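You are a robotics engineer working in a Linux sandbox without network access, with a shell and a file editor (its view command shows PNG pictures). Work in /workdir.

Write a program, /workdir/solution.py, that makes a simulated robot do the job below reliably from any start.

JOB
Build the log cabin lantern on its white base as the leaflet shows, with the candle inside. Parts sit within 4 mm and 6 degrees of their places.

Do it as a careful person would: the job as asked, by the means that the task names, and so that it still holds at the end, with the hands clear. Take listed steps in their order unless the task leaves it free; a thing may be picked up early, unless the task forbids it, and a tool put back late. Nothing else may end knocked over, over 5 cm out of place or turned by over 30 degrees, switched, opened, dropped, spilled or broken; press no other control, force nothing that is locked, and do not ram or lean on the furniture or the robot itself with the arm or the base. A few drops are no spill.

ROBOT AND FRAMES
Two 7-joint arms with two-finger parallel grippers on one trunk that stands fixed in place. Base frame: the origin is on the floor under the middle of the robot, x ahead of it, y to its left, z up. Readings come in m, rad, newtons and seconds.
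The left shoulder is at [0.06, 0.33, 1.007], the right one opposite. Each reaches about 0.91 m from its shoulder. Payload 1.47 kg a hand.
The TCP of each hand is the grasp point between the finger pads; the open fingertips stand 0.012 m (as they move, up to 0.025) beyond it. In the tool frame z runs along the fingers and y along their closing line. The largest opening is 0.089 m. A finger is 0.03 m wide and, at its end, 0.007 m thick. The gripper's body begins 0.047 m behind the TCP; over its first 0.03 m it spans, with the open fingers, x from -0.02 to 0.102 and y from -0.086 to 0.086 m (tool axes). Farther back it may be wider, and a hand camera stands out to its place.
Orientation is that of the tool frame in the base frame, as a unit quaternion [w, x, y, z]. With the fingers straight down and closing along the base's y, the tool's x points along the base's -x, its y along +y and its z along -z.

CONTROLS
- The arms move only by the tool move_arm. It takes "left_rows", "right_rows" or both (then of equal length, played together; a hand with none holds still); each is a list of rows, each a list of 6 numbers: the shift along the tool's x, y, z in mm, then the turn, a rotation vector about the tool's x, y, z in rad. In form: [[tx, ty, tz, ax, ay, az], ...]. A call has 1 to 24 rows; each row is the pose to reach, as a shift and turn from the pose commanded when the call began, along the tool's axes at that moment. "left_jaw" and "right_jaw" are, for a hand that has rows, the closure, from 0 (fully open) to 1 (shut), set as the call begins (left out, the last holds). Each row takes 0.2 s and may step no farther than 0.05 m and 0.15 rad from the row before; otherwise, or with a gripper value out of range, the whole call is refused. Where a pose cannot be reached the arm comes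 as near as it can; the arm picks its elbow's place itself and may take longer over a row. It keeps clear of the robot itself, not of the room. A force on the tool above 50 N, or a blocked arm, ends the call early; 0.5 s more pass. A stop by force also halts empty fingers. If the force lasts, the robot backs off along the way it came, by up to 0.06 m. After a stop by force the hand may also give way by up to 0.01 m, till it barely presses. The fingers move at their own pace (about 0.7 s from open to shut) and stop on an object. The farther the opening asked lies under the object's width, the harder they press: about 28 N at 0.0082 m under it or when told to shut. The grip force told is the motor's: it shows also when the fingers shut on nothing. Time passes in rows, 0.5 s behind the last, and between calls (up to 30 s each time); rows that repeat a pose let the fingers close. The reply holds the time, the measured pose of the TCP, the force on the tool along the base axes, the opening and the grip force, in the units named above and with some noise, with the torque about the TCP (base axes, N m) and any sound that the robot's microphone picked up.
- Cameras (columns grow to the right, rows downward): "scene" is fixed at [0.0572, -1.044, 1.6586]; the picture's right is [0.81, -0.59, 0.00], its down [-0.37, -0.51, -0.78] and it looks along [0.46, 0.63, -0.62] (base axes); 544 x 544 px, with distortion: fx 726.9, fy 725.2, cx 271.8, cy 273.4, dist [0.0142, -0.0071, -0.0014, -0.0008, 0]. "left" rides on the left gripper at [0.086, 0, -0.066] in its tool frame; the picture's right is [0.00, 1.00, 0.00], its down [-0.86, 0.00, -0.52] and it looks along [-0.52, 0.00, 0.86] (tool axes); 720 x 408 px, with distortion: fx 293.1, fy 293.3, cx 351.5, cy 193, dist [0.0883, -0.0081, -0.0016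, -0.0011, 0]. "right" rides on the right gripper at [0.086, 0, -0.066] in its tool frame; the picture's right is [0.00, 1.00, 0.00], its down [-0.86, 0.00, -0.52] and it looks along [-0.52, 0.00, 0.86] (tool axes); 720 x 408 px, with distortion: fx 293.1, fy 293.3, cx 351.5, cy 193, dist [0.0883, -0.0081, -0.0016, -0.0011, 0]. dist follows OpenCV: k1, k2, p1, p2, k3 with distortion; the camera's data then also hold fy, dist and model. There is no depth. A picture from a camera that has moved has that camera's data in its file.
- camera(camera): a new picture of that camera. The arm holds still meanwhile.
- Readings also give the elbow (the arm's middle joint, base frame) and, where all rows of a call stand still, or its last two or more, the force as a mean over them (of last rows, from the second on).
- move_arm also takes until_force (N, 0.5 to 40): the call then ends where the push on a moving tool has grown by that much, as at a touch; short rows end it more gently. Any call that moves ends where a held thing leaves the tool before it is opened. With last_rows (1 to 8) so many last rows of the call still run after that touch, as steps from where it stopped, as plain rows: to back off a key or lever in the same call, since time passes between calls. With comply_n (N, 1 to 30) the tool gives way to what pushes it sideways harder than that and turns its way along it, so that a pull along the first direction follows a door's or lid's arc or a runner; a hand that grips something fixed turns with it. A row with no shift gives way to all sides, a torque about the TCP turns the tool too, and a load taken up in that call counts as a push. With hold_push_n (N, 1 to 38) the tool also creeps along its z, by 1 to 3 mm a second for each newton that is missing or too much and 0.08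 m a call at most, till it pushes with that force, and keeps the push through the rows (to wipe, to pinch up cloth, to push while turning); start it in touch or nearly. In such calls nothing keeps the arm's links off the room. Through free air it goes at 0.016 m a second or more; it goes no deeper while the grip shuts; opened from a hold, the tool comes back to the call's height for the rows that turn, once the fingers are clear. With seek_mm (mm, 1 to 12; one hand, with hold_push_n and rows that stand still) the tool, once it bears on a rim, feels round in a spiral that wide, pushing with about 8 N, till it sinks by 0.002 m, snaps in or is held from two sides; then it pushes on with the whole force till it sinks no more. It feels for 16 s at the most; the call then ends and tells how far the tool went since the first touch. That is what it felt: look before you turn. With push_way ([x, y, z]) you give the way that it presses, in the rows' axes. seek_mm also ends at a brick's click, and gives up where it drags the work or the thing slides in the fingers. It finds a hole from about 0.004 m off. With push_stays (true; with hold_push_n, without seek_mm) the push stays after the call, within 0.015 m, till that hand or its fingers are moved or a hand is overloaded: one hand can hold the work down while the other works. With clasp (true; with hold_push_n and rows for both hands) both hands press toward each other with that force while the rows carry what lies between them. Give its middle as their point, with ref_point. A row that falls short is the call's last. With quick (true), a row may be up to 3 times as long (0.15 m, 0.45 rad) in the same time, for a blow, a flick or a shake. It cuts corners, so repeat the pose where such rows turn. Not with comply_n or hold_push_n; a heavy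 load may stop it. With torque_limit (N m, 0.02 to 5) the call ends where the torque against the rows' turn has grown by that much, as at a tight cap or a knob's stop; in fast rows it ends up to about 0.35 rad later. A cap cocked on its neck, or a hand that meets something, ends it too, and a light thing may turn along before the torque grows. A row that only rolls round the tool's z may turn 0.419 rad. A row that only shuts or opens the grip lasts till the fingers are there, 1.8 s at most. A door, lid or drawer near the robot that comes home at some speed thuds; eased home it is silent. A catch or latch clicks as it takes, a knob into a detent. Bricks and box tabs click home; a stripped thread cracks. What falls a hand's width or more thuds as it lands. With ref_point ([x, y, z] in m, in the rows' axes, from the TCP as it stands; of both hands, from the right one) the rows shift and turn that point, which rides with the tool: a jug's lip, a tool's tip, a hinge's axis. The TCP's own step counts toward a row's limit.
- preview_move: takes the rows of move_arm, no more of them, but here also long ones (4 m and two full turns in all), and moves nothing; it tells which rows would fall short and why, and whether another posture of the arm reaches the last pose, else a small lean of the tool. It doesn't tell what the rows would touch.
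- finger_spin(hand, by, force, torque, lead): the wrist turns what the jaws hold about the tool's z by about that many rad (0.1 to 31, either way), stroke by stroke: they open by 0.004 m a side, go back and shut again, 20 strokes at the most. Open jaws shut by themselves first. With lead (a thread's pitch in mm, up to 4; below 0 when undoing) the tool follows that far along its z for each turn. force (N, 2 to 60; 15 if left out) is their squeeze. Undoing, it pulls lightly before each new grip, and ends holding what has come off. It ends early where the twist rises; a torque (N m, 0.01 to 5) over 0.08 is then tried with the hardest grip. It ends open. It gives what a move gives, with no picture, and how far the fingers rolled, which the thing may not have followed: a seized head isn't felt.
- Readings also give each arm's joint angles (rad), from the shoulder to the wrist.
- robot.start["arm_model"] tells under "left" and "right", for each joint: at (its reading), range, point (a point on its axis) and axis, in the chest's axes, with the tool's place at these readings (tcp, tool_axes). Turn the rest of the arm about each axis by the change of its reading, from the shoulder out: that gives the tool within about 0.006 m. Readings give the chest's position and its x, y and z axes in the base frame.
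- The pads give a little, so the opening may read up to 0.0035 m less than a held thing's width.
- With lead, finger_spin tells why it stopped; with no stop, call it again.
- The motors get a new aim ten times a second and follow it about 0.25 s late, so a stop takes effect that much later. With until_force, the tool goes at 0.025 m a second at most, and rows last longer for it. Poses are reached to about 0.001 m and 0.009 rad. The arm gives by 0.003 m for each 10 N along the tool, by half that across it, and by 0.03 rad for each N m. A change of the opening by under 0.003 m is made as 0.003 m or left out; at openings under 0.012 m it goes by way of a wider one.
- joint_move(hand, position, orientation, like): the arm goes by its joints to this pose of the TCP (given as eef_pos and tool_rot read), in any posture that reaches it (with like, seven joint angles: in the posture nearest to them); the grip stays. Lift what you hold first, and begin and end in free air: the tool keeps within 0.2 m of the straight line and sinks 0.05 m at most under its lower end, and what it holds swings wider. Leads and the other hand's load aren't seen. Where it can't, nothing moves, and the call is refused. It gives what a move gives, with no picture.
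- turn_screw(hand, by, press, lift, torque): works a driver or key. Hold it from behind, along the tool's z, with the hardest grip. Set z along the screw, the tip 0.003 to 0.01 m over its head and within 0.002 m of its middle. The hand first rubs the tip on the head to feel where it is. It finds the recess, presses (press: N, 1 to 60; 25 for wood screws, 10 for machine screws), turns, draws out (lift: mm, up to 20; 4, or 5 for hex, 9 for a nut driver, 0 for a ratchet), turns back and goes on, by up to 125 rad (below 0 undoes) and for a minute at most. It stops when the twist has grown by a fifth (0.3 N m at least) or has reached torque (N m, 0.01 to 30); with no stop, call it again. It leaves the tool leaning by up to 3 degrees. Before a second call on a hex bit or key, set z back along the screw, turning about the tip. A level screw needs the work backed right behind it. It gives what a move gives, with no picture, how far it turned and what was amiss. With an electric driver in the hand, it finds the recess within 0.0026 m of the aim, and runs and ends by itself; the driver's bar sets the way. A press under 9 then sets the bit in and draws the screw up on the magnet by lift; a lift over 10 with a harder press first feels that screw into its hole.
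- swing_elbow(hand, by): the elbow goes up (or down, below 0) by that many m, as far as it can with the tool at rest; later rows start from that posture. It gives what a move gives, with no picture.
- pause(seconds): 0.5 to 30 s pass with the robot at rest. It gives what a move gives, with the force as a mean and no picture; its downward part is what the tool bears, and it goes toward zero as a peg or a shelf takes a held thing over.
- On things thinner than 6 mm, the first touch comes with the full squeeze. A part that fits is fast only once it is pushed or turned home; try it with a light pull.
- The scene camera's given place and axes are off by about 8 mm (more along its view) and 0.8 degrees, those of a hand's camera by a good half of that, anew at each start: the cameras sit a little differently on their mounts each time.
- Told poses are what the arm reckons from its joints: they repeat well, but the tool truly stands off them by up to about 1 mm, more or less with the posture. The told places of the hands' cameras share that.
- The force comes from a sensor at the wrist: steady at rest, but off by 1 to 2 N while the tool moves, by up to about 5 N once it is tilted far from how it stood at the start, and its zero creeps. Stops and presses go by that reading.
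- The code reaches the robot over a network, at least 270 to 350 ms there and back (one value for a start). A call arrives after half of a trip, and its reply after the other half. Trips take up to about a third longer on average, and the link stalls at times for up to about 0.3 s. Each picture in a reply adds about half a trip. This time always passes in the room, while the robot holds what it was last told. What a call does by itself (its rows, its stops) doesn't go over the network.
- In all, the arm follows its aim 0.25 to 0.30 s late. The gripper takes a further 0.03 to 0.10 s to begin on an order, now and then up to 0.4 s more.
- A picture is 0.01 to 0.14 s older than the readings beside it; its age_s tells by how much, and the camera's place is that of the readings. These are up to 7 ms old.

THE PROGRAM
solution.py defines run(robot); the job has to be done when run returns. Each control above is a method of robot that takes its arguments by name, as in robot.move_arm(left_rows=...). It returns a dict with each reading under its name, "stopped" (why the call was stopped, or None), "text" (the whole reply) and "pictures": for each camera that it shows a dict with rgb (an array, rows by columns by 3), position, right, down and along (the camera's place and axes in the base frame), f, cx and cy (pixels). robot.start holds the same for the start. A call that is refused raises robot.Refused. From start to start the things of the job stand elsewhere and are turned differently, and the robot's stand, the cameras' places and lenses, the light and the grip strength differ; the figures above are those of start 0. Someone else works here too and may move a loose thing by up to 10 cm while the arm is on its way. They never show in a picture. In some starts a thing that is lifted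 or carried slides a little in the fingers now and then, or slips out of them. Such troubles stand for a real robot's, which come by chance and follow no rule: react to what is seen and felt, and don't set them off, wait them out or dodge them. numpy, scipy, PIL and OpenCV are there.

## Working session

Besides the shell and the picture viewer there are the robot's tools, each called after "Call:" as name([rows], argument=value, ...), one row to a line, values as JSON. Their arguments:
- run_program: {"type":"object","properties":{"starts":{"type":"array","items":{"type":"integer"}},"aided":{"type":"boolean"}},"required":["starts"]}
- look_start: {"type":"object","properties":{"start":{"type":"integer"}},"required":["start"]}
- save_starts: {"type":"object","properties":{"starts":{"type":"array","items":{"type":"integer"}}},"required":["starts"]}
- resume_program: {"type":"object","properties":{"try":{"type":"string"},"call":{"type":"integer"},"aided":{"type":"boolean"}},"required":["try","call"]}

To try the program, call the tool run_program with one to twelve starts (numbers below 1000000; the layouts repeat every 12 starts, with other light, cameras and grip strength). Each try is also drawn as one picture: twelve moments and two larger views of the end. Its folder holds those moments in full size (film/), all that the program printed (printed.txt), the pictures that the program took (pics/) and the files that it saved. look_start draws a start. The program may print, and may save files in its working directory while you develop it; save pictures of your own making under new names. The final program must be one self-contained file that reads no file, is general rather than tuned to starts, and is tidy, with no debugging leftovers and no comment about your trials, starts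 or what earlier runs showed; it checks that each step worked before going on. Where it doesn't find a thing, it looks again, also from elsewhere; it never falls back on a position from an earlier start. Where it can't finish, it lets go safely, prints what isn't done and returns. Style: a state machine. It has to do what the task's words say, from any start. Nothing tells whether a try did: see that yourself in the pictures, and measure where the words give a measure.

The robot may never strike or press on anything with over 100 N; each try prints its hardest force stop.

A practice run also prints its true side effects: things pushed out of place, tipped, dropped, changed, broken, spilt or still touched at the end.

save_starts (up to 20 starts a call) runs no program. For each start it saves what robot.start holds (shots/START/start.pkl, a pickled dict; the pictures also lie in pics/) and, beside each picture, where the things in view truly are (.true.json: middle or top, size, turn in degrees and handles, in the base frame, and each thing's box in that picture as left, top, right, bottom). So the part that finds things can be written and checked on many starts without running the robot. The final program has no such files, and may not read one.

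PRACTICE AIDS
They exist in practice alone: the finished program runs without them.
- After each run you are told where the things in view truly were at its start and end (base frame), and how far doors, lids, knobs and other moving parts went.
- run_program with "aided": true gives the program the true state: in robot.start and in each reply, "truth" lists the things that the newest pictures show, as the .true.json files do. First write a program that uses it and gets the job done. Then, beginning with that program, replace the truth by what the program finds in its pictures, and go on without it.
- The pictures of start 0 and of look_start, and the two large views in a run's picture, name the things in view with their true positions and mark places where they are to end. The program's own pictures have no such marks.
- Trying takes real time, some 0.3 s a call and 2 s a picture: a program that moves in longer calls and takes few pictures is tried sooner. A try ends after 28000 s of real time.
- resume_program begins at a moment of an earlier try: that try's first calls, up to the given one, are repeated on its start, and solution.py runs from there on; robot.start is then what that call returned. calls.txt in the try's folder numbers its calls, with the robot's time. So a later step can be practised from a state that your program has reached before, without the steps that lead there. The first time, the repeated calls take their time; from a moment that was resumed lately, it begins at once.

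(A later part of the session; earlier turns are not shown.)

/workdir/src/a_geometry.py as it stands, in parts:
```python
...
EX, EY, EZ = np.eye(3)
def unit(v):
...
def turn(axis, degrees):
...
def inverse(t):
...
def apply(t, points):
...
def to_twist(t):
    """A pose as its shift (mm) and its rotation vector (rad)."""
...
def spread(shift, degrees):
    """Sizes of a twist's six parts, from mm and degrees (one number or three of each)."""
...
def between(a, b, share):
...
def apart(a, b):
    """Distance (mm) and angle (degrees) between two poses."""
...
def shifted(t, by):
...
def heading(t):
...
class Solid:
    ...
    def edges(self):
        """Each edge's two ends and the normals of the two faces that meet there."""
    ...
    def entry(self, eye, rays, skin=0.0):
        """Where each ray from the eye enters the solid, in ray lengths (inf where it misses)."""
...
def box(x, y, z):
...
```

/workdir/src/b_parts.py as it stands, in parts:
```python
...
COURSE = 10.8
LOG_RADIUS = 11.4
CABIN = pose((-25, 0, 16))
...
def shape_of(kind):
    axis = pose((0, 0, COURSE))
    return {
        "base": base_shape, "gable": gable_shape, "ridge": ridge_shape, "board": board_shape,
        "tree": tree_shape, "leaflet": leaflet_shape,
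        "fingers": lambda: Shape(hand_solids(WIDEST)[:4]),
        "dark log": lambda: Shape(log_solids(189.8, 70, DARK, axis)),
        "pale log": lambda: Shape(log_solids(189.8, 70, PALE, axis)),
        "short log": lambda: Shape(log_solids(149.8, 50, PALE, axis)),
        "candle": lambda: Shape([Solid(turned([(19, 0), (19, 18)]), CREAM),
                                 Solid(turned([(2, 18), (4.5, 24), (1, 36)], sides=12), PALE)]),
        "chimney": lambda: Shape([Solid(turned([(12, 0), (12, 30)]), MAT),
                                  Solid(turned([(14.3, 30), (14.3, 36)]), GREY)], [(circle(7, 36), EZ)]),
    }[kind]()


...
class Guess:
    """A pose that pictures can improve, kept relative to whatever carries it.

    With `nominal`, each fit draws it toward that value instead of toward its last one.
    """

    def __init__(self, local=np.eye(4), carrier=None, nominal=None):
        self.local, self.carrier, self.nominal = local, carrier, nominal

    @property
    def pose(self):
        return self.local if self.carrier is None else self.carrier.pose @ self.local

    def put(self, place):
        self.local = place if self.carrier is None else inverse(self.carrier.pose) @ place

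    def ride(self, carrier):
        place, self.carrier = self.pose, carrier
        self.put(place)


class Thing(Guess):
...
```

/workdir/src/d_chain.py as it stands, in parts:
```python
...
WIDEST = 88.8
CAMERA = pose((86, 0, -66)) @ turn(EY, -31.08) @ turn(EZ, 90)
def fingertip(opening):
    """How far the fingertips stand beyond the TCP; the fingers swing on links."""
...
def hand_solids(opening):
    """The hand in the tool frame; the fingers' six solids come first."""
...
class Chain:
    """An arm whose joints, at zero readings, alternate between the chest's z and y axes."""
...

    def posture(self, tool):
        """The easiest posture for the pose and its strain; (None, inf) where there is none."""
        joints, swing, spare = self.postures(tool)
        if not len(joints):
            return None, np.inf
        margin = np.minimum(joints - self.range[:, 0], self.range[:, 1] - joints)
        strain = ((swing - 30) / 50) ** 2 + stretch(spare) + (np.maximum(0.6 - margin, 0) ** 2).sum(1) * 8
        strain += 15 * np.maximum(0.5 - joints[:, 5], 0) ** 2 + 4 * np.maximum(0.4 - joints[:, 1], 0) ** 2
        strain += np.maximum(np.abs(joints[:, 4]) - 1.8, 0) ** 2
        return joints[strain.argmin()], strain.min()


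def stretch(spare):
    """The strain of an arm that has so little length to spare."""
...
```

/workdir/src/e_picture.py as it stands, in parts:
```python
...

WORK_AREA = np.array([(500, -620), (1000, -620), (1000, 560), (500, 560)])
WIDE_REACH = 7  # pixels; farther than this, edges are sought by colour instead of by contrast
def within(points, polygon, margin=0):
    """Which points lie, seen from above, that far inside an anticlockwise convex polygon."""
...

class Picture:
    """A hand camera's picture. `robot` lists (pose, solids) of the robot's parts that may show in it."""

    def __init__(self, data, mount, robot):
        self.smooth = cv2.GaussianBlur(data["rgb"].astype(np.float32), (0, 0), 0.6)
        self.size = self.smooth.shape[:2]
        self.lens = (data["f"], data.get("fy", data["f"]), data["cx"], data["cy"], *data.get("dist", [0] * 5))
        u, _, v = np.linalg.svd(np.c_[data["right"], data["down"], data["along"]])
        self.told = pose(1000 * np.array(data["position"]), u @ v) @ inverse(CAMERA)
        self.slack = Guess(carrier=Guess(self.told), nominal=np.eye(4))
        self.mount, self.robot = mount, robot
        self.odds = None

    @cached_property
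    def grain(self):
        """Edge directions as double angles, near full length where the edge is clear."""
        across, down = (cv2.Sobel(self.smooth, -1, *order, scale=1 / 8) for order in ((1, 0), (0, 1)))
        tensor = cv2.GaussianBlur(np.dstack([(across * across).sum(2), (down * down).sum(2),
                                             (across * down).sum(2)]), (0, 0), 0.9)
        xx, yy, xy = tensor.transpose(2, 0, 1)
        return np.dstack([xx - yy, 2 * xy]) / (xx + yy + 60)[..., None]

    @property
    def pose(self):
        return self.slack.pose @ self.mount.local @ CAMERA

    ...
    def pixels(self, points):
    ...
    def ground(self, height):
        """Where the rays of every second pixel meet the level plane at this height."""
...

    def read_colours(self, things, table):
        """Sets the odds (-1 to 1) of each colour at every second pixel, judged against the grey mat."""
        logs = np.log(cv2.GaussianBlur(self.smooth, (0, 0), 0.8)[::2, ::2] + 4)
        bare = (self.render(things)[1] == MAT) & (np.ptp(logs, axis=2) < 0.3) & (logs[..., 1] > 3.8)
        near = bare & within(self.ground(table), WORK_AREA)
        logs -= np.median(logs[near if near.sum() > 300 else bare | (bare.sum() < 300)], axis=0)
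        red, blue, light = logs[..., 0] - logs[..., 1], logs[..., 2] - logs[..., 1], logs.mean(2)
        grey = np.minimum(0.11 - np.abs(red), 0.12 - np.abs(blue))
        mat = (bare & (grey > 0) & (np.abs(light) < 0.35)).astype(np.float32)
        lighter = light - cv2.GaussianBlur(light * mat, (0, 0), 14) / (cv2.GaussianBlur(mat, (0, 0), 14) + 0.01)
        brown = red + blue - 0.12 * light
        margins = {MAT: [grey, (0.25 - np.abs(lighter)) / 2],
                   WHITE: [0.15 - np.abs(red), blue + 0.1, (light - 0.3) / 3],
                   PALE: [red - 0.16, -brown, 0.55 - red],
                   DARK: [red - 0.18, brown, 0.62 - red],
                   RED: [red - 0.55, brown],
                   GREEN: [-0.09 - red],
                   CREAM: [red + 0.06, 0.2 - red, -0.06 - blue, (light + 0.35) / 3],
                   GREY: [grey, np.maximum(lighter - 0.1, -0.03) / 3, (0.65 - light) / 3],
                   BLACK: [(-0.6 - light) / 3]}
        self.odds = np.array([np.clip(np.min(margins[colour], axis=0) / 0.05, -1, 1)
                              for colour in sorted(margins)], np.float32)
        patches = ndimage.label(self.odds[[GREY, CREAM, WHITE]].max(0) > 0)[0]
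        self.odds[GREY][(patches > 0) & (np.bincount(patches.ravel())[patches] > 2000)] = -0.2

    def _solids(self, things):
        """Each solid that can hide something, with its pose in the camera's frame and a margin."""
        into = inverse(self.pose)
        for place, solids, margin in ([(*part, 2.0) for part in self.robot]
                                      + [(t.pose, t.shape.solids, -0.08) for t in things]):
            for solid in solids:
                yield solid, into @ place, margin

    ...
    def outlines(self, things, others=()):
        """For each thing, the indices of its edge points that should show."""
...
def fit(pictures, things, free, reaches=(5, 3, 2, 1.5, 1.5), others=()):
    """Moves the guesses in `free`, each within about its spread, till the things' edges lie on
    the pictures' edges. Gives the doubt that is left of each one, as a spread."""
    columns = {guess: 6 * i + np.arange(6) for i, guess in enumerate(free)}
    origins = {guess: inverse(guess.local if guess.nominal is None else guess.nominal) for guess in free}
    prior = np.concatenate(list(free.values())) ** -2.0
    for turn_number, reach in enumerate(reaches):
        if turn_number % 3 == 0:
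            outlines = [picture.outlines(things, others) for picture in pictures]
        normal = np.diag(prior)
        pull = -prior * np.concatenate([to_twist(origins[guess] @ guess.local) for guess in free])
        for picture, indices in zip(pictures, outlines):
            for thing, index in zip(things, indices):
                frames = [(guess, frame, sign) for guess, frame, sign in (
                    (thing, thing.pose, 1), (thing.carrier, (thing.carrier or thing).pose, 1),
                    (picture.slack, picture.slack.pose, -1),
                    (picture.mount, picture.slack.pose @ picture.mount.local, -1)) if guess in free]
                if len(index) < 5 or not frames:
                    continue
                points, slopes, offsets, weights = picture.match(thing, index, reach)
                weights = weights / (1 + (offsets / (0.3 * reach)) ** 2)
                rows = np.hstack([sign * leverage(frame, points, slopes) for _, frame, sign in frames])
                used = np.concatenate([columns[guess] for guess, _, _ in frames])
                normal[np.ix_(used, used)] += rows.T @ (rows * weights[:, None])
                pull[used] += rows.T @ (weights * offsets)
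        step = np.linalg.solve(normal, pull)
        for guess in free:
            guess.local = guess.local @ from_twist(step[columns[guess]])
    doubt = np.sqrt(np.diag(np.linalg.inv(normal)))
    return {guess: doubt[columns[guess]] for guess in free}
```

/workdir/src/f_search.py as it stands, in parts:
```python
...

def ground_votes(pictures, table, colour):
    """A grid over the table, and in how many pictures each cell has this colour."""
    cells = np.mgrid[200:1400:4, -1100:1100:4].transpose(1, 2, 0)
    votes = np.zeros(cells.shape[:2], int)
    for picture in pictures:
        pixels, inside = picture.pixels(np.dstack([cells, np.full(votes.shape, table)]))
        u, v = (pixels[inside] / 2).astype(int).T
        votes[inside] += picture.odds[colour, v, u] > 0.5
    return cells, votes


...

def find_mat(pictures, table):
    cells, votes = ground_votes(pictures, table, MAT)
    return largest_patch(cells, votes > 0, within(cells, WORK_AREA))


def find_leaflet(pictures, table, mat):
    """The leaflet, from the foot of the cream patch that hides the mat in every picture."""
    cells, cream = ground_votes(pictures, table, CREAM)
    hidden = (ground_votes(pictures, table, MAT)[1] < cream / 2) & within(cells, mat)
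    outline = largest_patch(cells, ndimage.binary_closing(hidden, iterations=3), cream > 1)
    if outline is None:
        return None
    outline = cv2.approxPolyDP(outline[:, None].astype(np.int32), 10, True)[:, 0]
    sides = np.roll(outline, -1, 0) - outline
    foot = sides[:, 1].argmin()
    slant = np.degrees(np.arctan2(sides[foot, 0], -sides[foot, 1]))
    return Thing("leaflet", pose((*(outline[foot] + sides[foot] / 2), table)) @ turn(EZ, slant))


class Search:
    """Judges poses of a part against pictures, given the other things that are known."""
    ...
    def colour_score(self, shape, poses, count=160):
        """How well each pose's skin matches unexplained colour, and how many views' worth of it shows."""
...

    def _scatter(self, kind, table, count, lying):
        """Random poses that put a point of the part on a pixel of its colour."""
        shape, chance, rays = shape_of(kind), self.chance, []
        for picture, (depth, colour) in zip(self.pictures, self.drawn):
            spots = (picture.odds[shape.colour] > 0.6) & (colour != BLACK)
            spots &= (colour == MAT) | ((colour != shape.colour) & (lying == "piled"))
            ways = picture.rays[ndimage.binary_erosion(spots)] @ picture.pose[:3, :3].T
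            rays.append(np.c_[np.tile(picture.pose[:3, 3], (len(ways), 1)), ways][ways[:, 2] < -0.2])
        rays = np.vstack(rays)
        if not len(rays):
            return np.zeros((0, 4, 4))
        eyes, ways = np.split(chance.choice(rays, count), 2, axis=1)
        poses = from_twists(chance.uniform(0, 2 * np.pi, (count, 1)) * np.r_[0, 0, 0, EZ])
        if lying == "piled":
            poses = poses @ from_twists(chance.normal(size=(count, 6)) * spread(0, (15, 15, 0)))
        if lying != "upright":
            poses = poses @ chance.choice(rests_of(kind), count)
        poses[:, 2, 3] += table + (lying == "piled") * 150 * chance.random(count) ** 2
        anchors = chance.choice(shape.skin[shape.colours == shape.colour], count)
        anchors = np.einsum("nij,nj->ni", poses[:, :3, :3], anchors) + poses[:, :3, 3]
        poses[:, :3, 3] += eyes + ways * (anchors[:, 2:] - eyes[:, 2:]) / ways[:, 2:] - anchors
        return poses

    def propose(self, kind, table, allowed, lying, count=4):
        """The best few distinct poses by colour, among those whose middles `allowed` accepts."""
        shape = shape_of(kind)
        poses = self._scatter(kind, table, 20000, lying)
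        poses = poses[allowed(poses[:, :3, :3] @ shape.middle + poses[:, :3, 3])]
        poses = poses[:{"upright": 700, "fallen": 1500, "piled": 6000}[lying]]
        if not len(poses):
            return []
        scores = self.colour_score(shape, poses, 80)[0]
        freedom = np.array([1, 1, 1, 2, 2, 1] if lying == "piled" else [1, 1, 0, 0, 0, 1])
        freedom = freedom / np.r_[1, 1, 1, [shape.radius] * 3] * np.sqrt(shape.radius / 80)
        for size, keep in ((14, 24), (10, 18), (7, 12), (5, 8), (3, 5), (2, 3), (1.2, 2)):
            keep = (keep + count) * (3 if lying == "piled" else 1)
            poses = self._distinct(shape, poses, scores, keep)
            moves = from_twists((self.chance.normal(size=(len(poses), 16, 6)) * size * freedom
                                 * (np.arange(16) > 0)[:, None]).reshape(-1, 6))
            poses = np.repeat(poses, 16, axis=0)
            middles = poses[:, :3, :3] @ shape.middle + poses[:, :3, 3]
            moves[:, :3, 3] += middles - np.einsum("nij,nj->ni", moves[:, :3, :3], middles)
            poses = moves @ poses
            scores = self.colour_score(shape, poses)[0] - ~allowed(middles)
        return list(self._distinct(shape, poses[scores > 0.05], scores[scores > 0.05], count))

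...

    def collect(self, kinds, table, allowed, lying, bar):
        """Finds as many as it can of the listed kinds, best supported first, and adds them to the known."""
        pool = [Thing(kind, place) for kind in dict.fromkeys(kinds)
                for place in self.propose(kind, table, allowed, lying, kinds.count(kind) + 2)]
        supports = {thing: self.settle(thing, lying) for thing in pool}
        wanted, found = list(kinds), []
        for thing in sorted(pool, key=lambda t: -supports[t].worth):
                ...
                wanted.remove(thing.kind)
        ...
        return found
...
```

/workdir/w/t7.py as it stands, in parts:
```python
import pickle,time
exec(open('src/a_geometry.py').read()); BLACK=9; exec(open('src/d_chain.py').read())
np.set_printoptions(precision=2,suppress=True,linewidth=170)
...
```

```bash
cd /workdir && python3 - <<'E'
s=open('src/e_picture.py').read()
a=s.index('class Picture:'); b=s.index('    @cached_property\n    def grain')
s=s[:a]+'''def told_tool(data):
    """The tool's pose that goes with a hand camera's picture, as the robot reckons it."""
    u, _, v = np.linalg.svd(np.c_[data["right"], data["down"], data["along"]])
    return pose(1000 * np.array(data["position"]), u @ v) @ inverse(CAMERA)


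class Picture:
    """A hand camera's picture.

    `tool` and `mount` are guesses of the hand's pose and of how the camera sits off its
    place on it; `robot` lists (guess, solids) of the robot's parts that may be in view.
    """

    def __init__(self, data, tool, mount, robot):
        self.smooth = cv2.GaussianBlur(data["rgb"].astype(np.float32), (0, 0), 0.6)
        self.size = self.smooth.shape[:2]
        self.lens = (data["f"], data.get("fy", data["f"]), data["cx"], data["cy"], *data.get("dist", [0] * 5))
        self.tool, self.mount, self.robot = tool, mount, robot
        self.odds = None

'''+s[b:]
s=s.replace("return self.slack.pose @ self.mount.local @ CAMERA","return self.tool.pose @ self.mount.local @ CAMERA")
s=s.replace("[(*part, 2.0) for part in self.robot]","[(guess.pose, solids, 1.5) for guess, solids in self.robot]")
a=s.index('                frames = [(guess, frame, sign)'); b=s.index('                if len(index) < 5 or not frames')
s=s[:a]+'''                frames = [(guess, guess.pose, 1) for guess in thing.lineage if guess is not picture.tool]
                frames += [(picture.tool, picture.tool.pose, -1)] * (picture.tool not in thing.lineage)
                frames += [(picture.mount, picture.tool.pose @ picture.mount.local, -1)]
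                frames = [entry for entry in frames if entry[0] in free]
'''+s[b:]
s=s.replace('''    def read_colours(self, things, table):''','''    def read_colours(self, things):''').replace("within(self.ground(table), WORK_AREA)","within(self.ground(TABLE), WORK_AREA)")
s=s.replace('''WORK_AREA =''','''TABLE = 740.0
WORK_AREA =''',1)
s=s.replace('''    the pictures' edges. Gives the doubt that is left of each one, as a spread."""''','''    the pictures' edges."""''')
a=s.index('    doubt = np.sqrt'); s=s[:a]
open('src/e_picture.py','w').write(s)

s=open('src/b_parts.py').read()
s=s.replace('''    def put(self, place):''','''    @property
    def lineage(self):
        return [self] + (self.carrier.lineage if self.carrier else [])

    def put(self, place):''')
open('src/b_parts.py','w').write(s)

s=open('src/f_search.py').read()
s=s.replace('pictures, table, colour','pictures, colour').replace('np.full(votes.shape, table)','np.full(votes.shape, TABLE)')
s=s.replace('find_mat(pictures, table)','find_mat(pictures)').replace('ground_votes(pictures, table, ','ground_votes(pictures, ')
s=s.replace('def find_leaflet(pictures, table, mat):','def find_leaflet(pictures, mat, known):')
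s=s.replace('''    return Thing("leaflet", pose((*(outline[foot] + sides[foot] / 2), table)) @ turn(EZ, slant))
''','''    leaflet = Thing("leaflet", pose((*(outline[foot] + sides[foot] / 2), TABLE)) @ turn(EZ, slant))
    places = np.array([leaflet.pose @ pose(y * EY) for y in range(-200, 201, 4)])
    leaflet.put(places[Search(pictures, known).colour_score(leaflet.shape, places, 2500)[0].argmax()])
    fit(pictures, [leaflet], {leaflet: spread((10, 10, 0.1), (0.1, 0.1, 3))}, (12, 8, 5, 4, 3), known)
    return leaflet


def find_base(pictures, mat):
    search = Search(pictures, [])
    for _ in range(4):
        bases = [Thing("base", place) for place in search.propose("base", lambda p: within(p, mat), "upright")]
        bases += [Thing("base", base.pose @ turn(EZ, 180)) for base in bases]
        for base in bases:
            fit(pictures, [base], {base: spread((20, 20, 0.1), (0.02, 0.02, 10))}, (30, 30, 20, 12, 8, 6))
        scores = [search.colour_score(base.shape, base.pose[None], 600)[0][0] for base in bases]
        if max(scores, default=0) > 0.55:
            return bases[np.argmax(scores)]
    return None


def find_mount(picture):
    """Sets how far the camera is shifted on its hand, from the open fingers in its picture."""
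    fingers, robot, picture.robot = Thing("fingers", picture.tool.pose), picture.robot, []
    fit([picture], [fingers], {picture.mount: spread(4, 0.01)}, (40, 30, 20, 12, 8, 4, 3))
    picture.robot, picture.mount.nominal = robot, picture.mount.local
''')
s=s.replace('kind, table, count, lying','kind, count, lying').replace('+= table + (lying','+= TABLE + (lying').replace('kind, table, allowed','kind, allowed').replace('kind, table, 20000','kind, 20000').replace('kinds, table, allowed','kinds, allowed')
s=s.replace("for size, keep in ((14, 24), (10, 18),","for size, keep in ((14, 24), (12, 20), (10, 16),")
open('src/f_search.py','w').write(s)

s=open('src/d_chain.py').read()
s=s.replace('''    def posture(self, tool):
        """The easiest posture for the pose and its strain; (None, inf) where there is none."""
''','''    def posture(self, tool, near=None, weight=0.0):
        """The easiest posture for the pose and its strain; (None, inf) where there is none.

        With `near`, the way from those joint angles counts too, by that weight.
        """
''')
s=s.replace('''        return joints[strain.argmin()], strain.min()
''','''        best = np.argmin(strain if near is None else strain + weight * np.sum((joints - near) ** 2, 1))
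        return joints[best], strain[best]
''')
open('src/d_chain.py','w').write(s)
E
cat > src/c_holds.py <<'E'


# --------------------------------------------------------------------------------------
# The leaflet's steps, and the ways to hold each part
# --------------------------------------------------------------------------------------


@dataclass(eq=False)
class Seat:
    """A part's place on the base. `on` are the seats that bear it, `part` is what sits there."""

    kind: str
    local: np.ndarray
    on: list
    part: Thing = None


def leaflet_steps():
    def walls(kind, course, on):
        across = turn(EZ, 90) @ pose(70 * EY) if course % 2 else pose(50 * EY)
        return [Seat(kind, CABIN @ turn(EZ, yaw) @ pose(course * COURSE * EZ) @ across, on) for yaw in (0, 180)]

    steps, below = [[Seat("candle", CABIN, [])]], []
    for number, name in enumerate(["dark log", "short log", "pale log", "short log", "pale log", "gable"]):
        below = walls(name, number, below)
        steps.append(below)
    ridge = [Seat("ridge", CABIN @ pose(105.4 * EZ), below)]
    slope = pose((0, -80, 74.5)) @ turn(EX, 33.05) @ pose((0, 41.6, -7.1))
    boards = [Seat("board", CABIN @ turn(EZ, yaw) @ slope, below) for yaw in (0, 180)]
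    trees = [Seat("tree", CABIN @ pose((140, y, 0)), []) for y in (-48, 48)]
    return steps + [ridge, boards, trees + [Seat("chimney", CABIN @ pose(130.7 * EZ), ridge)]]


ROUND = ("candle", "tree", "chimney")


@lru_cache(maxsize=None)
def symmetries_of(kind):
    """The turns that leave a part looking the same."""
    turns = [turn(EZ, yaw) for yaw in range(0, 360, 15 if kind in ROUND else 180)]
    if kind.endswith("log"):
        turns += [t @ pose(2 * COURSE * EZ) @ turn(EX, 180) for t in turns]
    return np.array(turns)


def nearest_twin(kind, place, to):
    """Of the poses that look like this one, the one that is turned least from another."""
    twins = place @ symmetries_of(kind)
    twin = twins[np.sum(twins[:, :3, :3] * to[:3, :3], axis=(1, 2)).argmax()]
    return twin @ turn(EZ, heading(inverse(twin) @ to)) if kind in ROUND else twin


@lru_cache(maxsize=None)
def pad_point(lean, depth, width):
    """Where a contact lies on the pad (tool frame) when the leaning pad reaches that deep past it."""
    tip = fingertip(width)
    points = box(np.linspace(-15, 15, 61), [0], np.linspace(tip - 28, tip, 57))
    way = turn(EY, -lean)[:3, 2]
    short = (points @ way).max() - depth - points @ way
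    point = points[np.abs(short) < 0.55].mean(0)
    return point + way * ((points @ way).max() - depth - point @ way)


def pinch(centre, closing, inward, width, depth, leans, cost=0.0, exact=True):
    """Holds round one pair of contacts: (tool in the part's frame, width, cost, fit for a seat)."""
    frame = pose(centre, np.c_[np.cross(closing, inward), closing, inward])
    return [(frame @ turn(EZ, flip) @ turn(EY, lean) @ pose(-pad_point(lean, depth, width)),
             width, cost + 0.5 * (lean / 45) ** 2, exact) for flip in (0, 180) for lean in leans]


def log_holds(kind, rolled):
    """Holds of a log that lies rolled by so many degrees."""
    holds, leans, half = [], range(-60, 61, 10), 75 if kind == "short log" else 95
    for roll in range(-30, 31, 5):
        _, closing, up = turn(EX, roll - rolled)[:3, :3].T
        slant = np.radians(abs(roll))
        depth = (COURSE - 1.5 - (LOG_RADIUS + 10) * np.sin(slant)) / np.cos(slant)
        width = 2 * (COURSE if abs(closing[2]) > 0.96 else LOG_RADIUS)
        for x in range(55 - half, half - 54, 20):
            holds += pinch((x, 0, COURSE), closing, -up, width, round(depth, 1), leans,
                           (roll / 11) ** 2 + 0.3 * (x / 30) ** 2)
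    if rolled % 180 == 0:
        up = turn(EX, rolled)[:3, 2]
        for x in (6.4 - half, half - 6.4):
            holds += pinch((x, 0, COURSE) + 8.5 * up, EX, -up, 12.7, 2.2, leans, 3.0, False)
    return holds


def round_holds(height, width, depth, leans, cost=0.0, exact=True):
    return [hold for yaw in range(0, 180, 15)
            for hold in pinch(height * EZ, turn(EZ, yaw)[:3, 1], -EZ, width, depth, leans, cost, exact)]


@lru_cache(maxsize=None)
def holds_of(kind, rolled=0):
    leans, all_round = range(-60, 61, 10), range(-180, 180, 15)
    if kind.endswith("log"):
        holds = log_holds(kind, rolled)
    elif kind == "gable":
        holds = [hold for x in (-30, 0, 30)
                 for hold in pinch((x, 0, 42 - abs(x) / 3), EY, -EZ, 22.2, 14, all_round, abs(x) / 40)]
    elif kind == "ridge":
        holds = [hold for x in (-35, -18, 0, 18, 35)
                 for hold in pinch((x, 0, 15), EY, -EZ, 18, 10, leans, 0.3 * (x / 30) ** 2)]
        holds += round_holds(32, 8, 5.2, leans, 1.0, False)
    elif kind == "board":
        holds = [hold for x in (-30, 0, 30)
                 for hold in pinch((x, 0, 18), EY, -EZ, 14, 3.8, leans, 0.5 * (x / 30) ** 2)]
        holds += [hold for side in (-1, 1) for y in (-15, 0, 15)
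                  for hold in pinch((92 * side, y, 9.9), EZ, -side * EX, 5.6, 7, leans, 2 + abs(y) / 30)]
    else:
        height, width, depth = {"candle": (12, 38, 5.5), "tree": (40.5, 34, 9), "chimney": (33, 28.6, 10)}[kind]
        holds = round_holds(height, width, depth, range(-120, 121, 10))
    return Holds(*map(np.array, zip(*holds)))


@dataclass
class Holds:
    tools: np.ndarray
    widths: np.ndarray
    costs: np.ndarray
    exact: np.ndarray

    def only(self, chosen):
        return Holds(self.tools[chosen], self.widths[chosen], self.costs[chosen], self.exact[chosen])


def holds_at(kind, place):
    rolled = np.degrees(np.arctan2(place[2, 1], place[2, 2])) if kind.endswith("log") else 0
    return holds_of(kind, 5 * round(rolled / 5))
E
cat > src/g_arm.py <<'E'


# --------------------------------------------------------------------------------------
# An arm
# --------------------------------------------------------------------------------------


def line_of(start, end, step):
    """Poses from just after the start to the end, at most a step (mm) and 7 degrees apart."""
    distance, angle = apart(start, end)
    count = int(max(distance / step, angle / 7)) + 1
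    return [between(start, end, (i + 1) / count) for i in range(count)]


class Arm:
    """`tool` is a guess carried by the told pose, so that pictures can correct it."""

    def __init__(self, robot, name):
        start, self.side = robot.start, 1 if name == "left" else -1
        chest = pose(1000 * np.array(start["chest position"]), np.array(start["chest axes"]).T)
        self.robot, self.name = robot, name
        self.chain = Chain(start["arm_model"][name], chest, self.side)
        self.park = pose((450, 450 * self.side, 980)) @ turn(EX, 180)
        self.tool, self.mount, self.grip = Guess(), Guess(nominal=np.eye(4)), Guess()
        self._read(start)

    def _read(self, reply):
        def reading(name):
            return np.array(reply[f"{self.name}_{name}"], float)

        rotation = Rotation.from_quat(np.roll(reading("tool_rot"), -1)).as_matrix()
        self._stand(pose(1000 * reading("eef_pos"), rotation))
        self.joints, self.force = reading("joint angles"), reading("force")
        self.opening = min(1000 * float(reading("grip_width")), WIDEST)
        return reply["stopped"]

    def _stand(self, told):
        self.tool = self.grip.carrier = Guess(self.tool.local, Guess(told), nominal=np.eye(4))

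    def follow(self, poses, opening=None, **options):
        """Takes the tool through the poses. Gives why it was stopped, or None."""
        if opening is not None:
            options[f"{self.name}_jaw"] = float(np.clip(1 - opening / WIDEST, 0, 1))
        for first in range(0, len(poses), 24):
            rows = [to_twist(inverse(self.tool.pose) @ place).tolist() for place in poses[first:first + 24]]
            stopped = self._read(self.robot.move_arm(**{f"{self.name}_rows": rows}, **options))
            if stopped:
                return stopped
        return None

    def go(self, place, step=20, opening=None, **options):
        return self.follow(line_of(self.tool.pose, place, step), opening, **options)

    def set_opening(self, opening):
        return self.follow([self.tool.pose], opening)

    def swing(self, joints):
        """Goes to a posture by the joints; where that is refused, the tool takes the same way by rows."""
        place = self.chain.place(joints)[0]
        quaternion = np.roll(Rotation.from_matrix(place[:3, :3]).as_quat(), 1)
        try:
            reply = self.robot.joint_move(hand=self.name, position=(place[:3, 3] / 1000).tolist(),
                                          orientation=quaternion.tolist(), like=joints.tolist())
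        except self.robot.Refused:
            places = [self.tool.pose] + [self.chain.place(q)[0] for q in np.linspace(self.joints, joints, 9)[1:]]
            return self.follow([p for a, b in zip(places, places[1:]) for p in line_of(a, b, 35)])
        self.tool = Guess()
        return self._read(reply)

    def look(self, other):
        data = self.robot.camera(camera=self.name)["pictures"][self.name]
        self._stand(told_tool(data))
        return Picture(data, self.tool, self.mount, [(self.tool, hand_solids(round(self.opening))[:6]),
                                                     (other.tool, hand_solids(round(other.opening)))])

    def view(self, eye, target, yaw):
        """The tool's pose that puts the camera at the eye, looking at the target."""
        along = unit(np.subtract(target, eye))
        right = unit(np.cross(along, turn(EZ, yaw)[:3, 0]))
        return pose(eye, np.c_[right, np.cross(along, right), along]) @ inverse(CAMERA)
E
cat > src/h_plan.py <<'E'


# --------------------------------------------------------------------------------------
# Planning: free ways for the arm, and transfers of a part
# --------------------------------------------------------------------------------------

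PLAY = 9  # how much wider than a part the fingers open to take it or let it go
LIFT = 40


class Room:
    """The table and some things on it, as obstacles."""

    FAR = 40.0

    def __init__(self, things):
        self.clouds = [apply(thing.pose, thing.shape.cloud) for thing in things]
        self.middles = np.array([thing.middle for thing in things]).reshape(-1, 3)
        self.radii = np.array([thing.shape.radius for thing in things])

    def _near(self, middles, radii, limit):
        spans = np.linalg.norm(self.middles[:, None] - middles, axis=2) - self.radii[:, None] - radii
        return np.vstack([np.zeros((0, 3))] + [self.clouds[i] for i in np.flatnonzero(spans.min(1) < limit)])

    def gap(self, place, solids, limit=FAR):
        """The least distance from the solids, at this pose, to anything; at most the limit."""
        middles, radii = np.array([s.middle for s in solids]), np.array([s.radius for s in solids])
        corners = np.vstack([s.corners for s in solids])
        points = apply(inverse(place), self._near(apply(place, middles), radii, limit))
        points = points[np.all((points > corners.min(0) - limit) & (points < corners.max(0) + limit), 1)]
        least = min(limit, apply(place, corners)[:, 2].min() - TABLE)
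        for solid in solids:
            close = points[np.sum((points - solid.middle) ** 2, 1) < (solid.radius + max(least, 0)) ** 2]
            least = min(least, solid.distance(close).min(initial=limit))
        return least

    def forearm_gap(self, elbow, wrist):
        middles = np.linspace(wrist, elbow, 8)
        points = self._near(middles, np.full(8, 60), self.FAR)[::4]
        spans = np.linalg.norm(points[:, None] - middles, axis=2)
        return min(spans.min(initial=np.inf), middles[:, 2].min() - TABLE) - 60


class Router:
    """Finds postures to pass through, by the joints, with the hand and its load clear of the room."""

    LEVERS = np.array([700, 700, 450, 450, 330, 330, 130])
    MARGIN = 18

    def __init__(self, room, arm, load=None):
        self.room, self.chain, self.hand = room, arm.chain, hand_solids(round(arm.opening))
        self.load = load and (inverse(arm.tool.pose) @ load.pose, load.shape.solids)

    def gap(self, joints):
        tool, elbow, wrist = self.chain.place(joints)
        gaps = [self.room.gap(tool, self.hand), self.room.forearm_gap(elbow, wrist)]
        if self.load:
            gaps.append(self.room.gap(tool @ self.load[0], self.load[1]))
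        return min(gaps)

    def clear(self, start, end):
        """Whether the way keeps the margin; near an end it may be as close as that end is."""
        length, done = np.abs(end - start) @ self.LEVERS + 1, 0
        first, last = self.gap(start), self.gap(end)
        while done < length:
            needed = min(self.MARGIN, first + 0.04 * done, last + 0.04 * (length - done)) - 2
            room = self.gap(start + (end - start) * done / length) - needed
            if room < 0:
                return False
            done += 12 + 1.5 * room
        return True

    def raised(self, joints, height):
        """The posture that has the tool at that height, drawn in if the arm is too short for it."""
        tool = self.chain.place(joints)[0]
        tool[2, 3] = max(tool[2, 3], height)
        inward = unit((self.chain.shoulder - tool[:3, 3]) * [1, 1, 0])
        for pull in range(0, 150, 15):
            if self.chain.spare(shifted(tool, pull * inward)) > 14:
                return self.chain.posture(shifted(tool, pull * inward), joints, 6)[0]
        return None

    def route(self, start, end):
        """The postures to go through, the end included; None where no way was found."""
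        if self.clear(start, end):
            return [end]
        lowest = min(self.chain.place(joints)[0][2, 3] for joints in (start, end))
        for rise in (30, 60, 90, 130, 180, 250):
            up, down = (self.raised(joints, lowest + rise) for joints in (start, end))
            for stops in ([up], [down], [up, down]):
                if all(q is not None and self.gap(q) > self.MARGIN for q in stops):
                    postures = [start, *stops, end]
                    if all(self.clear(a, b) for a, b in zip(postures, postures[1:])):
                        return postures[1:]
        return None


@dataclass
class Access:
    """How a hand gets to a part's place: the tool's pose there, and the poses and postures
    in free air from which it comes and to which it goes, empty and loaded."""

    tool: np.ndarray
    strain: float
    empty: np.ndarray
    empty_joints: np.ndarray
    loaded: np.ndarray
    loaded_joints: np.ndarray


@dataclass
class Transfer:
    part: Thing
    arm: Arm
    hold: np.ndarray
    width: float
    pick: Access
    goal: np.ndarray
    drop: Access
    cost: float


class Planner:
    """Plans transfers of one part among the other things."""

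    def __init__(self, arms, part, others, mat):
        self.arms, self.part, self.others, self.mat = arms, part, others, mat
        self.room = Room(others)

    @staticmethod
    def rough_costs(arm, places, holds):
        """For each place and hold: the strain by reach and view alone; inf where the table is in the way."""
        tools = places[:, None] @ holds.tools
        lowest = np.empty(tools.shape[:2])
        for width in np.unique(holds.widths):
            corners = np.vstack([s.corners for s in hand_solids(round(width))[:4] + hand_solids(round(width))[6:8]])
            rows = tools[:, holds.widths == width, 2]
            lowest[:, holds.widths == width] = (rows[..., :3] @ corners.T).min(-1) + rows[..., 3]
        spare = arm.chain.spare(tools)
        costs = stretch(spare) + (np.maximum(70 - tools[..., 2, :3] @ CAMERA[:3, 3], 0) / 30) ** 2
        return np.where((spare > 6) & (lowest > TABLE + 0.3), costs, np.inf)

    def access(self, arm, place, hold, width, near=None):
        """None where the hand cannot take or leave the part at this place with this hold."""
        tool, hand = place @ hold, hand_solids(round(width + PLAY))
        room = Room([Thing(self.part.kind, place)])
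        if self.room.gap(tool, hand[:4], 3) < 0.2 or min(r.gap(tool, hand[4:], 6) for r in (room, self.room)) < 4:
            return None
        joints, strain = arm.chain.posture(tool, near, 0.15)
        if joints is None or self.room.forearm_gap(*arm.chain.place(joints)[1:]) < 10:
            return None
        loaded = shifted(tool, LIFT * EZ)
        loaded_joints, loaded_strain = arm.chain.posture(loaded, joints, 10)
        if loaded_joints is None or np.abs(loaded_joints - joints).max() > 0.6:
            return None
        if min(self.room.gap(shifted(tool, rise * EZ), hand, 3) for rise in (10, 25, LIFT)) < 1:
            return None
        upward = unit(EZ - tool[2, 1] * tool[:3, 1])
        for way in (upward, unit(upward - tool[:3, 2]), -tool[:3, 2]):
            for distance in range(10, 100, 10):
                empty = shifted(tool, distance * way)
                gap = min(r.gap(empty, hand, 14) for r in (room, self.room))
                if gap < 1.5 or gap > 12:
                    break
            empty_joints, empty_strain = arm.chain.posture(empty, joints, 10) if gap > 12 else (None, 0)
            if empty_joints is not None and np.abs(empty_joints - joints).max() < 0.6:
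                return Access(tool, max(strain, loaded_strain, empty_strain), empty, empty_joints,
                              loaded, loaded_joints)
        return None

    def best(self, start, goals, extras, holds, vet=lambda index: 0.0, checks=400):
        """The cheapest transfer from the start to one of the goals, each of which has an extra cost.

        `vet` gives a goal's further cost, and is asked only once a transfer to it has been found.
        """
        options = []
        for number, arm in enumerate(self.arms):
            at_start = self.rough_costs(arm, start[None], holds)[0] + holds.costs
            usable = np.argsort(at_start)[:min(np.isfinite(at_start).sum(), 150000 // len(goals))]
            turns = np.arccos(np.clip((np.sum(goals[:, :3, :3] * start[:3, :3], (1, 2)) - 1) / 2, -1, 1))
            costs = self.rough_costs(arm, goals, holds.only(usable)) + at_start[usable]
            costs += (extras + 0.1 * turns ** 2)[:, None]
            goal, hold = np.nonzero(np.isfinite(costs))
            options.append(np.c_[costs[goal, hold], np.full(len(goal), number), goal, usable[hold]])
        options = np.vstack(options)
        picks, vetted, best = {}, {}, None
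        for cost, *indices in options[np.argsort(options[:, 0])]:
            number, goal, index = map(int, indices)
            arm, hold, width = self.arms[number], holds.tools[index], holds.widths[index]
            if checks < 0 or (best and cost > best.cost - 0.3):
                break
            if (number, index) not in picks:
                picks[number, index], checks = self.access(arm, start, hold, width), checks - 1
            pick = picks[number, index]
            if pick is None or vetted.get(goal) == np.inf:
                continue
            drop, checks = self.access(arm, goals[goal], hold, width, pick.loaded_joints), checks - 1
            if drop:
                vetted[goal] = vetted[goal] if goal in vetted else vet(goal)
                cost += vetted[goal] + 0.5 * (pick.strain + drop.strain)
                cost += 0.1 * np.abs(pick.loaded_joints - drop.loaded_joints).max() ** 2
                if cost < (best.cost if best else np.inf):
                    best, checks = Transfer(self.part, arm, hold, width, pick, goals[goal], drop, cost), min(checks, 100)
        return best

    def direct(self, start, seat):
        holds, goals = holds_at(self.part.kind, start), seat @ symmetries_of(self.part.kind)
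        return self.best(start, goals, np.zeros(len(goals)), holds.only(holds.exact))

    def free_places(self, rest):
        """Some poses on the mat, of the part lying like this, with room round them; and their costs."""
        taken = np.zeros((400, 400), bool)
        for cloud in self.room.clouds:
            taken[tuple(np.clip((cloud[:, :2] + (0, 800)) // 4, 0, 399).astype(int).T)] = True
        room = 4 * ndimage.distance_transform_edt(~taken)
        spots, places, costs = box(range(520, 800, 20), range(-600, 601, 20), [TABLE]), [], []
        for yaw in range(0, 360, 30):
            lying = turn(EZ, yaw) @ rest
            points = spots[:, None] + apply(lying, self.part.shape.skin[:60])
            gaps = room[tuple(((points[..., :2] + (0, 800)) // 4).astype(int).transpose(2, 0, 1))].min(1)
            cost = np.linalg.norm(spots - self.part.middle, axis=1) / 300 + np.maximum(60 - gaps, 0) / 25
            cost[(gaps < 22) | ~within(points, self.mat, 25).all(1)] = np.inf
            for _ in range(6):
                if np.isfinite(cost.min()):
                    places.append(shifted(lying, spots[cost.argmin()]))
                    costs.append(cost.min())
                    cost[np.linalg.norm(spots - spots[cost.argmin()], axis=1) < 70] = np.inf
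        return np.array(places).reshape(-1, 4, 4), np.array(costs)

    def staged(self, seat, spare_seats):
        """A transfer to a place (on the mat, or a spare seat) from which the part can go to its seat."""
        kind, start = self.part.kind, self.part.pose
        twins = symmetries_of(kind)
        places, extras = self.free_places(nearest_twin(kind, np.eye(4), start) @ pose(0 * EZ))
        if len(spare_seats):
            places = np.vstack([places] + [place @ twins for place in spare_seats])
            extras = np.r_[extras, np.zeros(len(places) - len(extras))]
        onward = np.full(len(places), np.inf)
        holds = holds_of(kind).only(holds_of(kind).exact)
        for arm in self.arms:
            at_seat = self.rough_costs(arm, seat @ twins, holds).min(0) + holds.costs
            usable = np.argsort(at_seat)[:400]
            for twin in twins[::len(twins) // 2] if kind in ROUND else twins:
                costs = self.rough_costs(arm, places @ twin, holds.only(usable)) + at_seat[usable]
                onward = np.minimum(onward, costs.min(1, initial=np.inf))
        places, extras, onward = (array[np.isfinite(onward)] for array in (places, extras, onward))
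        if not len(places):
            return None

        def vet(index):
            second = self.direct(places[index], seat)
            return second.cost - onward[index] if second else np.inf

        return self.best(start, places, 3 + extras + onward, holds_at(kind, start), vet)
E
sed -i 's/ @ pose(0 \* EZ))/)/' src/h_plan.py
cat > w/dev.py <<'E'
import json,glob,os,pickle,time,re,sys
for f in sorted(glob.glob('/workdir/src/*.py')): exec(compile(open(f).read(),f,'exec'))
np.set_printoptions(precision=2,suppress=True,linewidth=170,legacy='1.25')
def load(f,mounts,opening=88.8):
    f=f.replace('.png','')
    d=json.load(open(f+'.json')); d['rgb']=cv2.imread(f+'.png')[:,:,::-1].copy()
    t=Guess(carrier=Guess(told_tool(d)),nominal=np.eye(4))
    p=Picture(d,t,mounts['left' if 'left' in f else 'right'],[(t,hand_solids(round(opening))[:6])]); p.name=f; p.rgb=d['rgb']
    return p
def draw(p,things,f=1,crop=None,gamma=0.8):
    im=cv2.resize((255*(p.rgb[:,:,::-1]/255.)**gamma).astype(np.uint8),None,fx=f,fy=f,interpolation=cv2.INTER_CUBIC)
    if things:
      for t,i in zip(things,p.outlines(things)):
        for u in p.pixels(apply(t.pose,t.shape.points[i]))[0]:
            x,y=np.round((u+.5)*f-.5).astype(int); im[y:y+1+(f>1.5),x:x+1+(f>1.5)]=(255,255,0)
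    if crop: im=im[int(crop[2]*f):int(crop[3]*f),int(crop[0]*f):int(crop[1]*f)]
    return im
def sheet(ims,out='/workdir/w/a.png',w=1440):
    rows=[[]]
    for im in ims:
        if rows[-1] and sum(r.shape[1] for r in rows[-1])+im.shape[1]>w: rows.append([])
        rows[-1].append(im)
    R=[]
    for row in rows:
        o=np.zeros((max(r.shape[0] for r in row),w,3),np.uint8); x=0
        for r in row: o[:r.shape[0],x:x+r.shape[1]]=r[:,:w]; x+=r.shape[1]
        R.append(o)
    cv2.imwrite(out,np.vstack(R))
NAMES={'cabin base':'base','battery candle':'candle','long dark log':'dark log','long pale log':'pale log','short log':'short log','gable':'gable','ridge beam':'ridge','roof board':'board'}
def P(x,y,yaw,z=740): return pose((x,y,z))@turn(EZ,yaw)
def truth(k):
    out=[]
    for f in sorted(glob.glob('/workdir/shots/%d/pics/*.true.json'%(k%12))):
        for t in json.load(open(f))['things']:
            if t['name'] not in NAMES: continue
            c=1000*np.array(t['centre'])
            if not any(np.hypot(*(o.pose[:2,3]-c[:2]))<3 for o in out): out.append(Thing(NAMES[t['name']],P(c[0],c[1],t['yaw'])))
    return out
def survey_pics(k):
    M={h:Guess(nominal=np.eye(4)) for h in('left','right')}
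    return [load(f,M) for f in sorted(glob.glob('/workdir/runs/010_start%d/pics/*.png'%k)) if 'scene' not in f],M
def tw(t): return (to_twist(t)*[1,1,1,57.3,57.3,57.3]).round(1)
E
cat > w/t10.py <<'E'
exec(open('/workdir/w/dev.py').read())
out={}
for k in map(int,sys.argv[1:]):
    t0=time.process_time()
    V,M=survey_pics(k); V=V[2:]
    for v in V: v.read_colours([])
    find_mount(V[1]); find_mount(V[4])
    mat=find_mat(V); T=truth(k)
    base=find_base(V,mat)
    free={m:spread((.1,.1,.5),.5) for m in M.values()}; free[base]=spread((8,8,.3),(.05,.05,3))
    fit(V,[base],free,(6,5,4,3,2))
    free.update({v.tool:spread(.7,.08) for v in V}); 
    leaf=find_leaflet(V,mat,[base]); foot=apply(leaf.pose,np.array([(10,-215,0),(400,-215,0),(400,215,0),(10,215,0)]))[:,:2]
    ok=lambda x:within(x,mat)&~within(x,foot)
    se=Search(V,[base,leaf])
    print(k,'t%.1f'%(time.process_time()-t0),end=' ')
    kinds=['board','board','gable','gable','ridge','dark log','dark log']+['pale log']*4+['short log']*4+['tree','tree','candle','chimney']
    for bar in(.55,.55,.55,.5,.5):
        for t in se.collect(kinds,ok,'upright',bar): kinds.remove(t.kind)
        print('left',len(kinds),end=' ')
        B=[t for t in se.known if t is not leaf]
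        free.update({b:spread((2,2,.1),(.05,.05,2)) for b in B}); free.update({m:spread((.3,.3,.5),.5) for m in M.values()})
        fit(V,B,free,(4,3,2,1.5)); se=Search(V,se.known)
        if not kinds: break
    e=[min([np.linalg.norm(o.pose[:3,3]-t.pose[:3,3]) for t in B if o.kind==t.kind]+[999]) for o in T]
    print(kinds,'maxerr %.1f t%.1f'%(max(e),time.process_time()-t0),*[tw(inverse(m.nominal)@m.local) for m in M.values()],np.array([v.tool.pose[2,3]-v.tool.carrier.pose[2,3] for v in V]).round(1))
    out[k]=({h:M[h].local for h in M},[v.tool.local for v in V],[(b.kind,b.pose) for b in se.known],mat)
pickle.dump(out,open('w/sur_%s.pkl'%sys.argv[1],'wb'))
E
export OMP_NUM_THREADS=1 OPENBLAS_NUM_THREADS=1; python3 w/t10.py 12 13 14 15 16 17 > w/o1.txt & python3 w/t10.py 18 19 20 21 22 23 > w/o2.txt; wait; cat w/o1.txt w/o2.txt
```

```text
12 t2.5 left 6 left 3 left 3 left 3 left 3 ['board', 'short log', 'tree'] maxerr 336.8 t18.3 [-0.  -0.3 -0.6 -0.1 -0.1  0.1] [ 0.2  0.3 -1.3  0.   0.3  0.2] [0.4 0.1 0.  1.  1.1 0.4]
13 t2.6 left 4 left 2 left 1 left 1 left 1 ['tree'] maxerr 158.4 t16.0 [-0.1 -0.1 -0.3  0.2  0.   0.3] [ 0.2  0.1 -0.9  0.3 -0.   0.4] [ 0.   0.1 -0.1  0.5  0.9  0.6]
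18 t2.7 left 4 left 2 left 2 left 2 left 2 ['pale log', 'tree'] maxerr 102.3 t14.6 [-0.2 -0.1  0.1 -0.5 -0.1  0.6] [ 0.3  0.1 -1.   0.5  0.3  0.1] [-0.2 -0.3 -0.4  0.6  1.3  0.5]
19 t2.6 left 4 left 2 left 1 left 1 left 1 ['tree'] maxerr 59.3 t14.7 [-0.  -0.1 -0.4  0.2  0.2  0. ] [ 0.1  0.1 -0.9  0.4  0.4 -0.5] [ 0.2 -0.  -0.   0.1  0.7  0.5]
20 t2.3 left 5 left 2 left 2 left 1 left 1 ['tree'] maxerr 1.5 t15.2 [-0.  -0.1 -0.5  0.4 -0.1  0.1] [ 0.2  0.1 -0.9  0.3  0.3 -0.5] [ 0.3 -0.   0.   0.2  1.   0.7]
21 t2.4 left 6 left 3 left 2 left 2 left 2 ['short log', 'tree'] maxerr 67.0 t14.3 [-0.2 -0.2 -0.6  0.  -0.1  0.3] [ 0.2  0.2 -1.3  0.1  0.6 -0.2] [-0.   0.1 -0.1  0.9  0.9  0.6]
22 t2.4 left 4 left 1 left 1 left 1 left 1 ['tree'] maxerr 59.5 t13.2 [ 0.  -0.1 -0.7  0.4 -0.2 -0.2] [ 0.3  0.1 -1.   0.1 -0.4 -0.1] [0.2 0.4 0.3 0.4 1.1 0.7]
23 t2.3 left 9 left 3 left 2 left 1 left 1 ['tree'] maxerr 71.6 t17.0 [-0.1 -0.2 -0.5 -0.4 -0.2  0.1] [-0.1  0.1 -0.8  0.   0.3 -0. ] [ 0.3  0.  -0.1 -0.2  0.8 -0.1]Traceback (most recent call last):
  File "/workdir/w/t10.py", line 13, in <module>
    leaf=find_leaflet(V,mat,[base]); foot=apply(leaf.pose,np.array([(10,-215,0),(400,-215,0),(400,215,0),(10,215,0)]))[:,:2]
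                                                ^^^^^^^^^
AttributeError: 'NoneType' object has no attribute 'pose'
```

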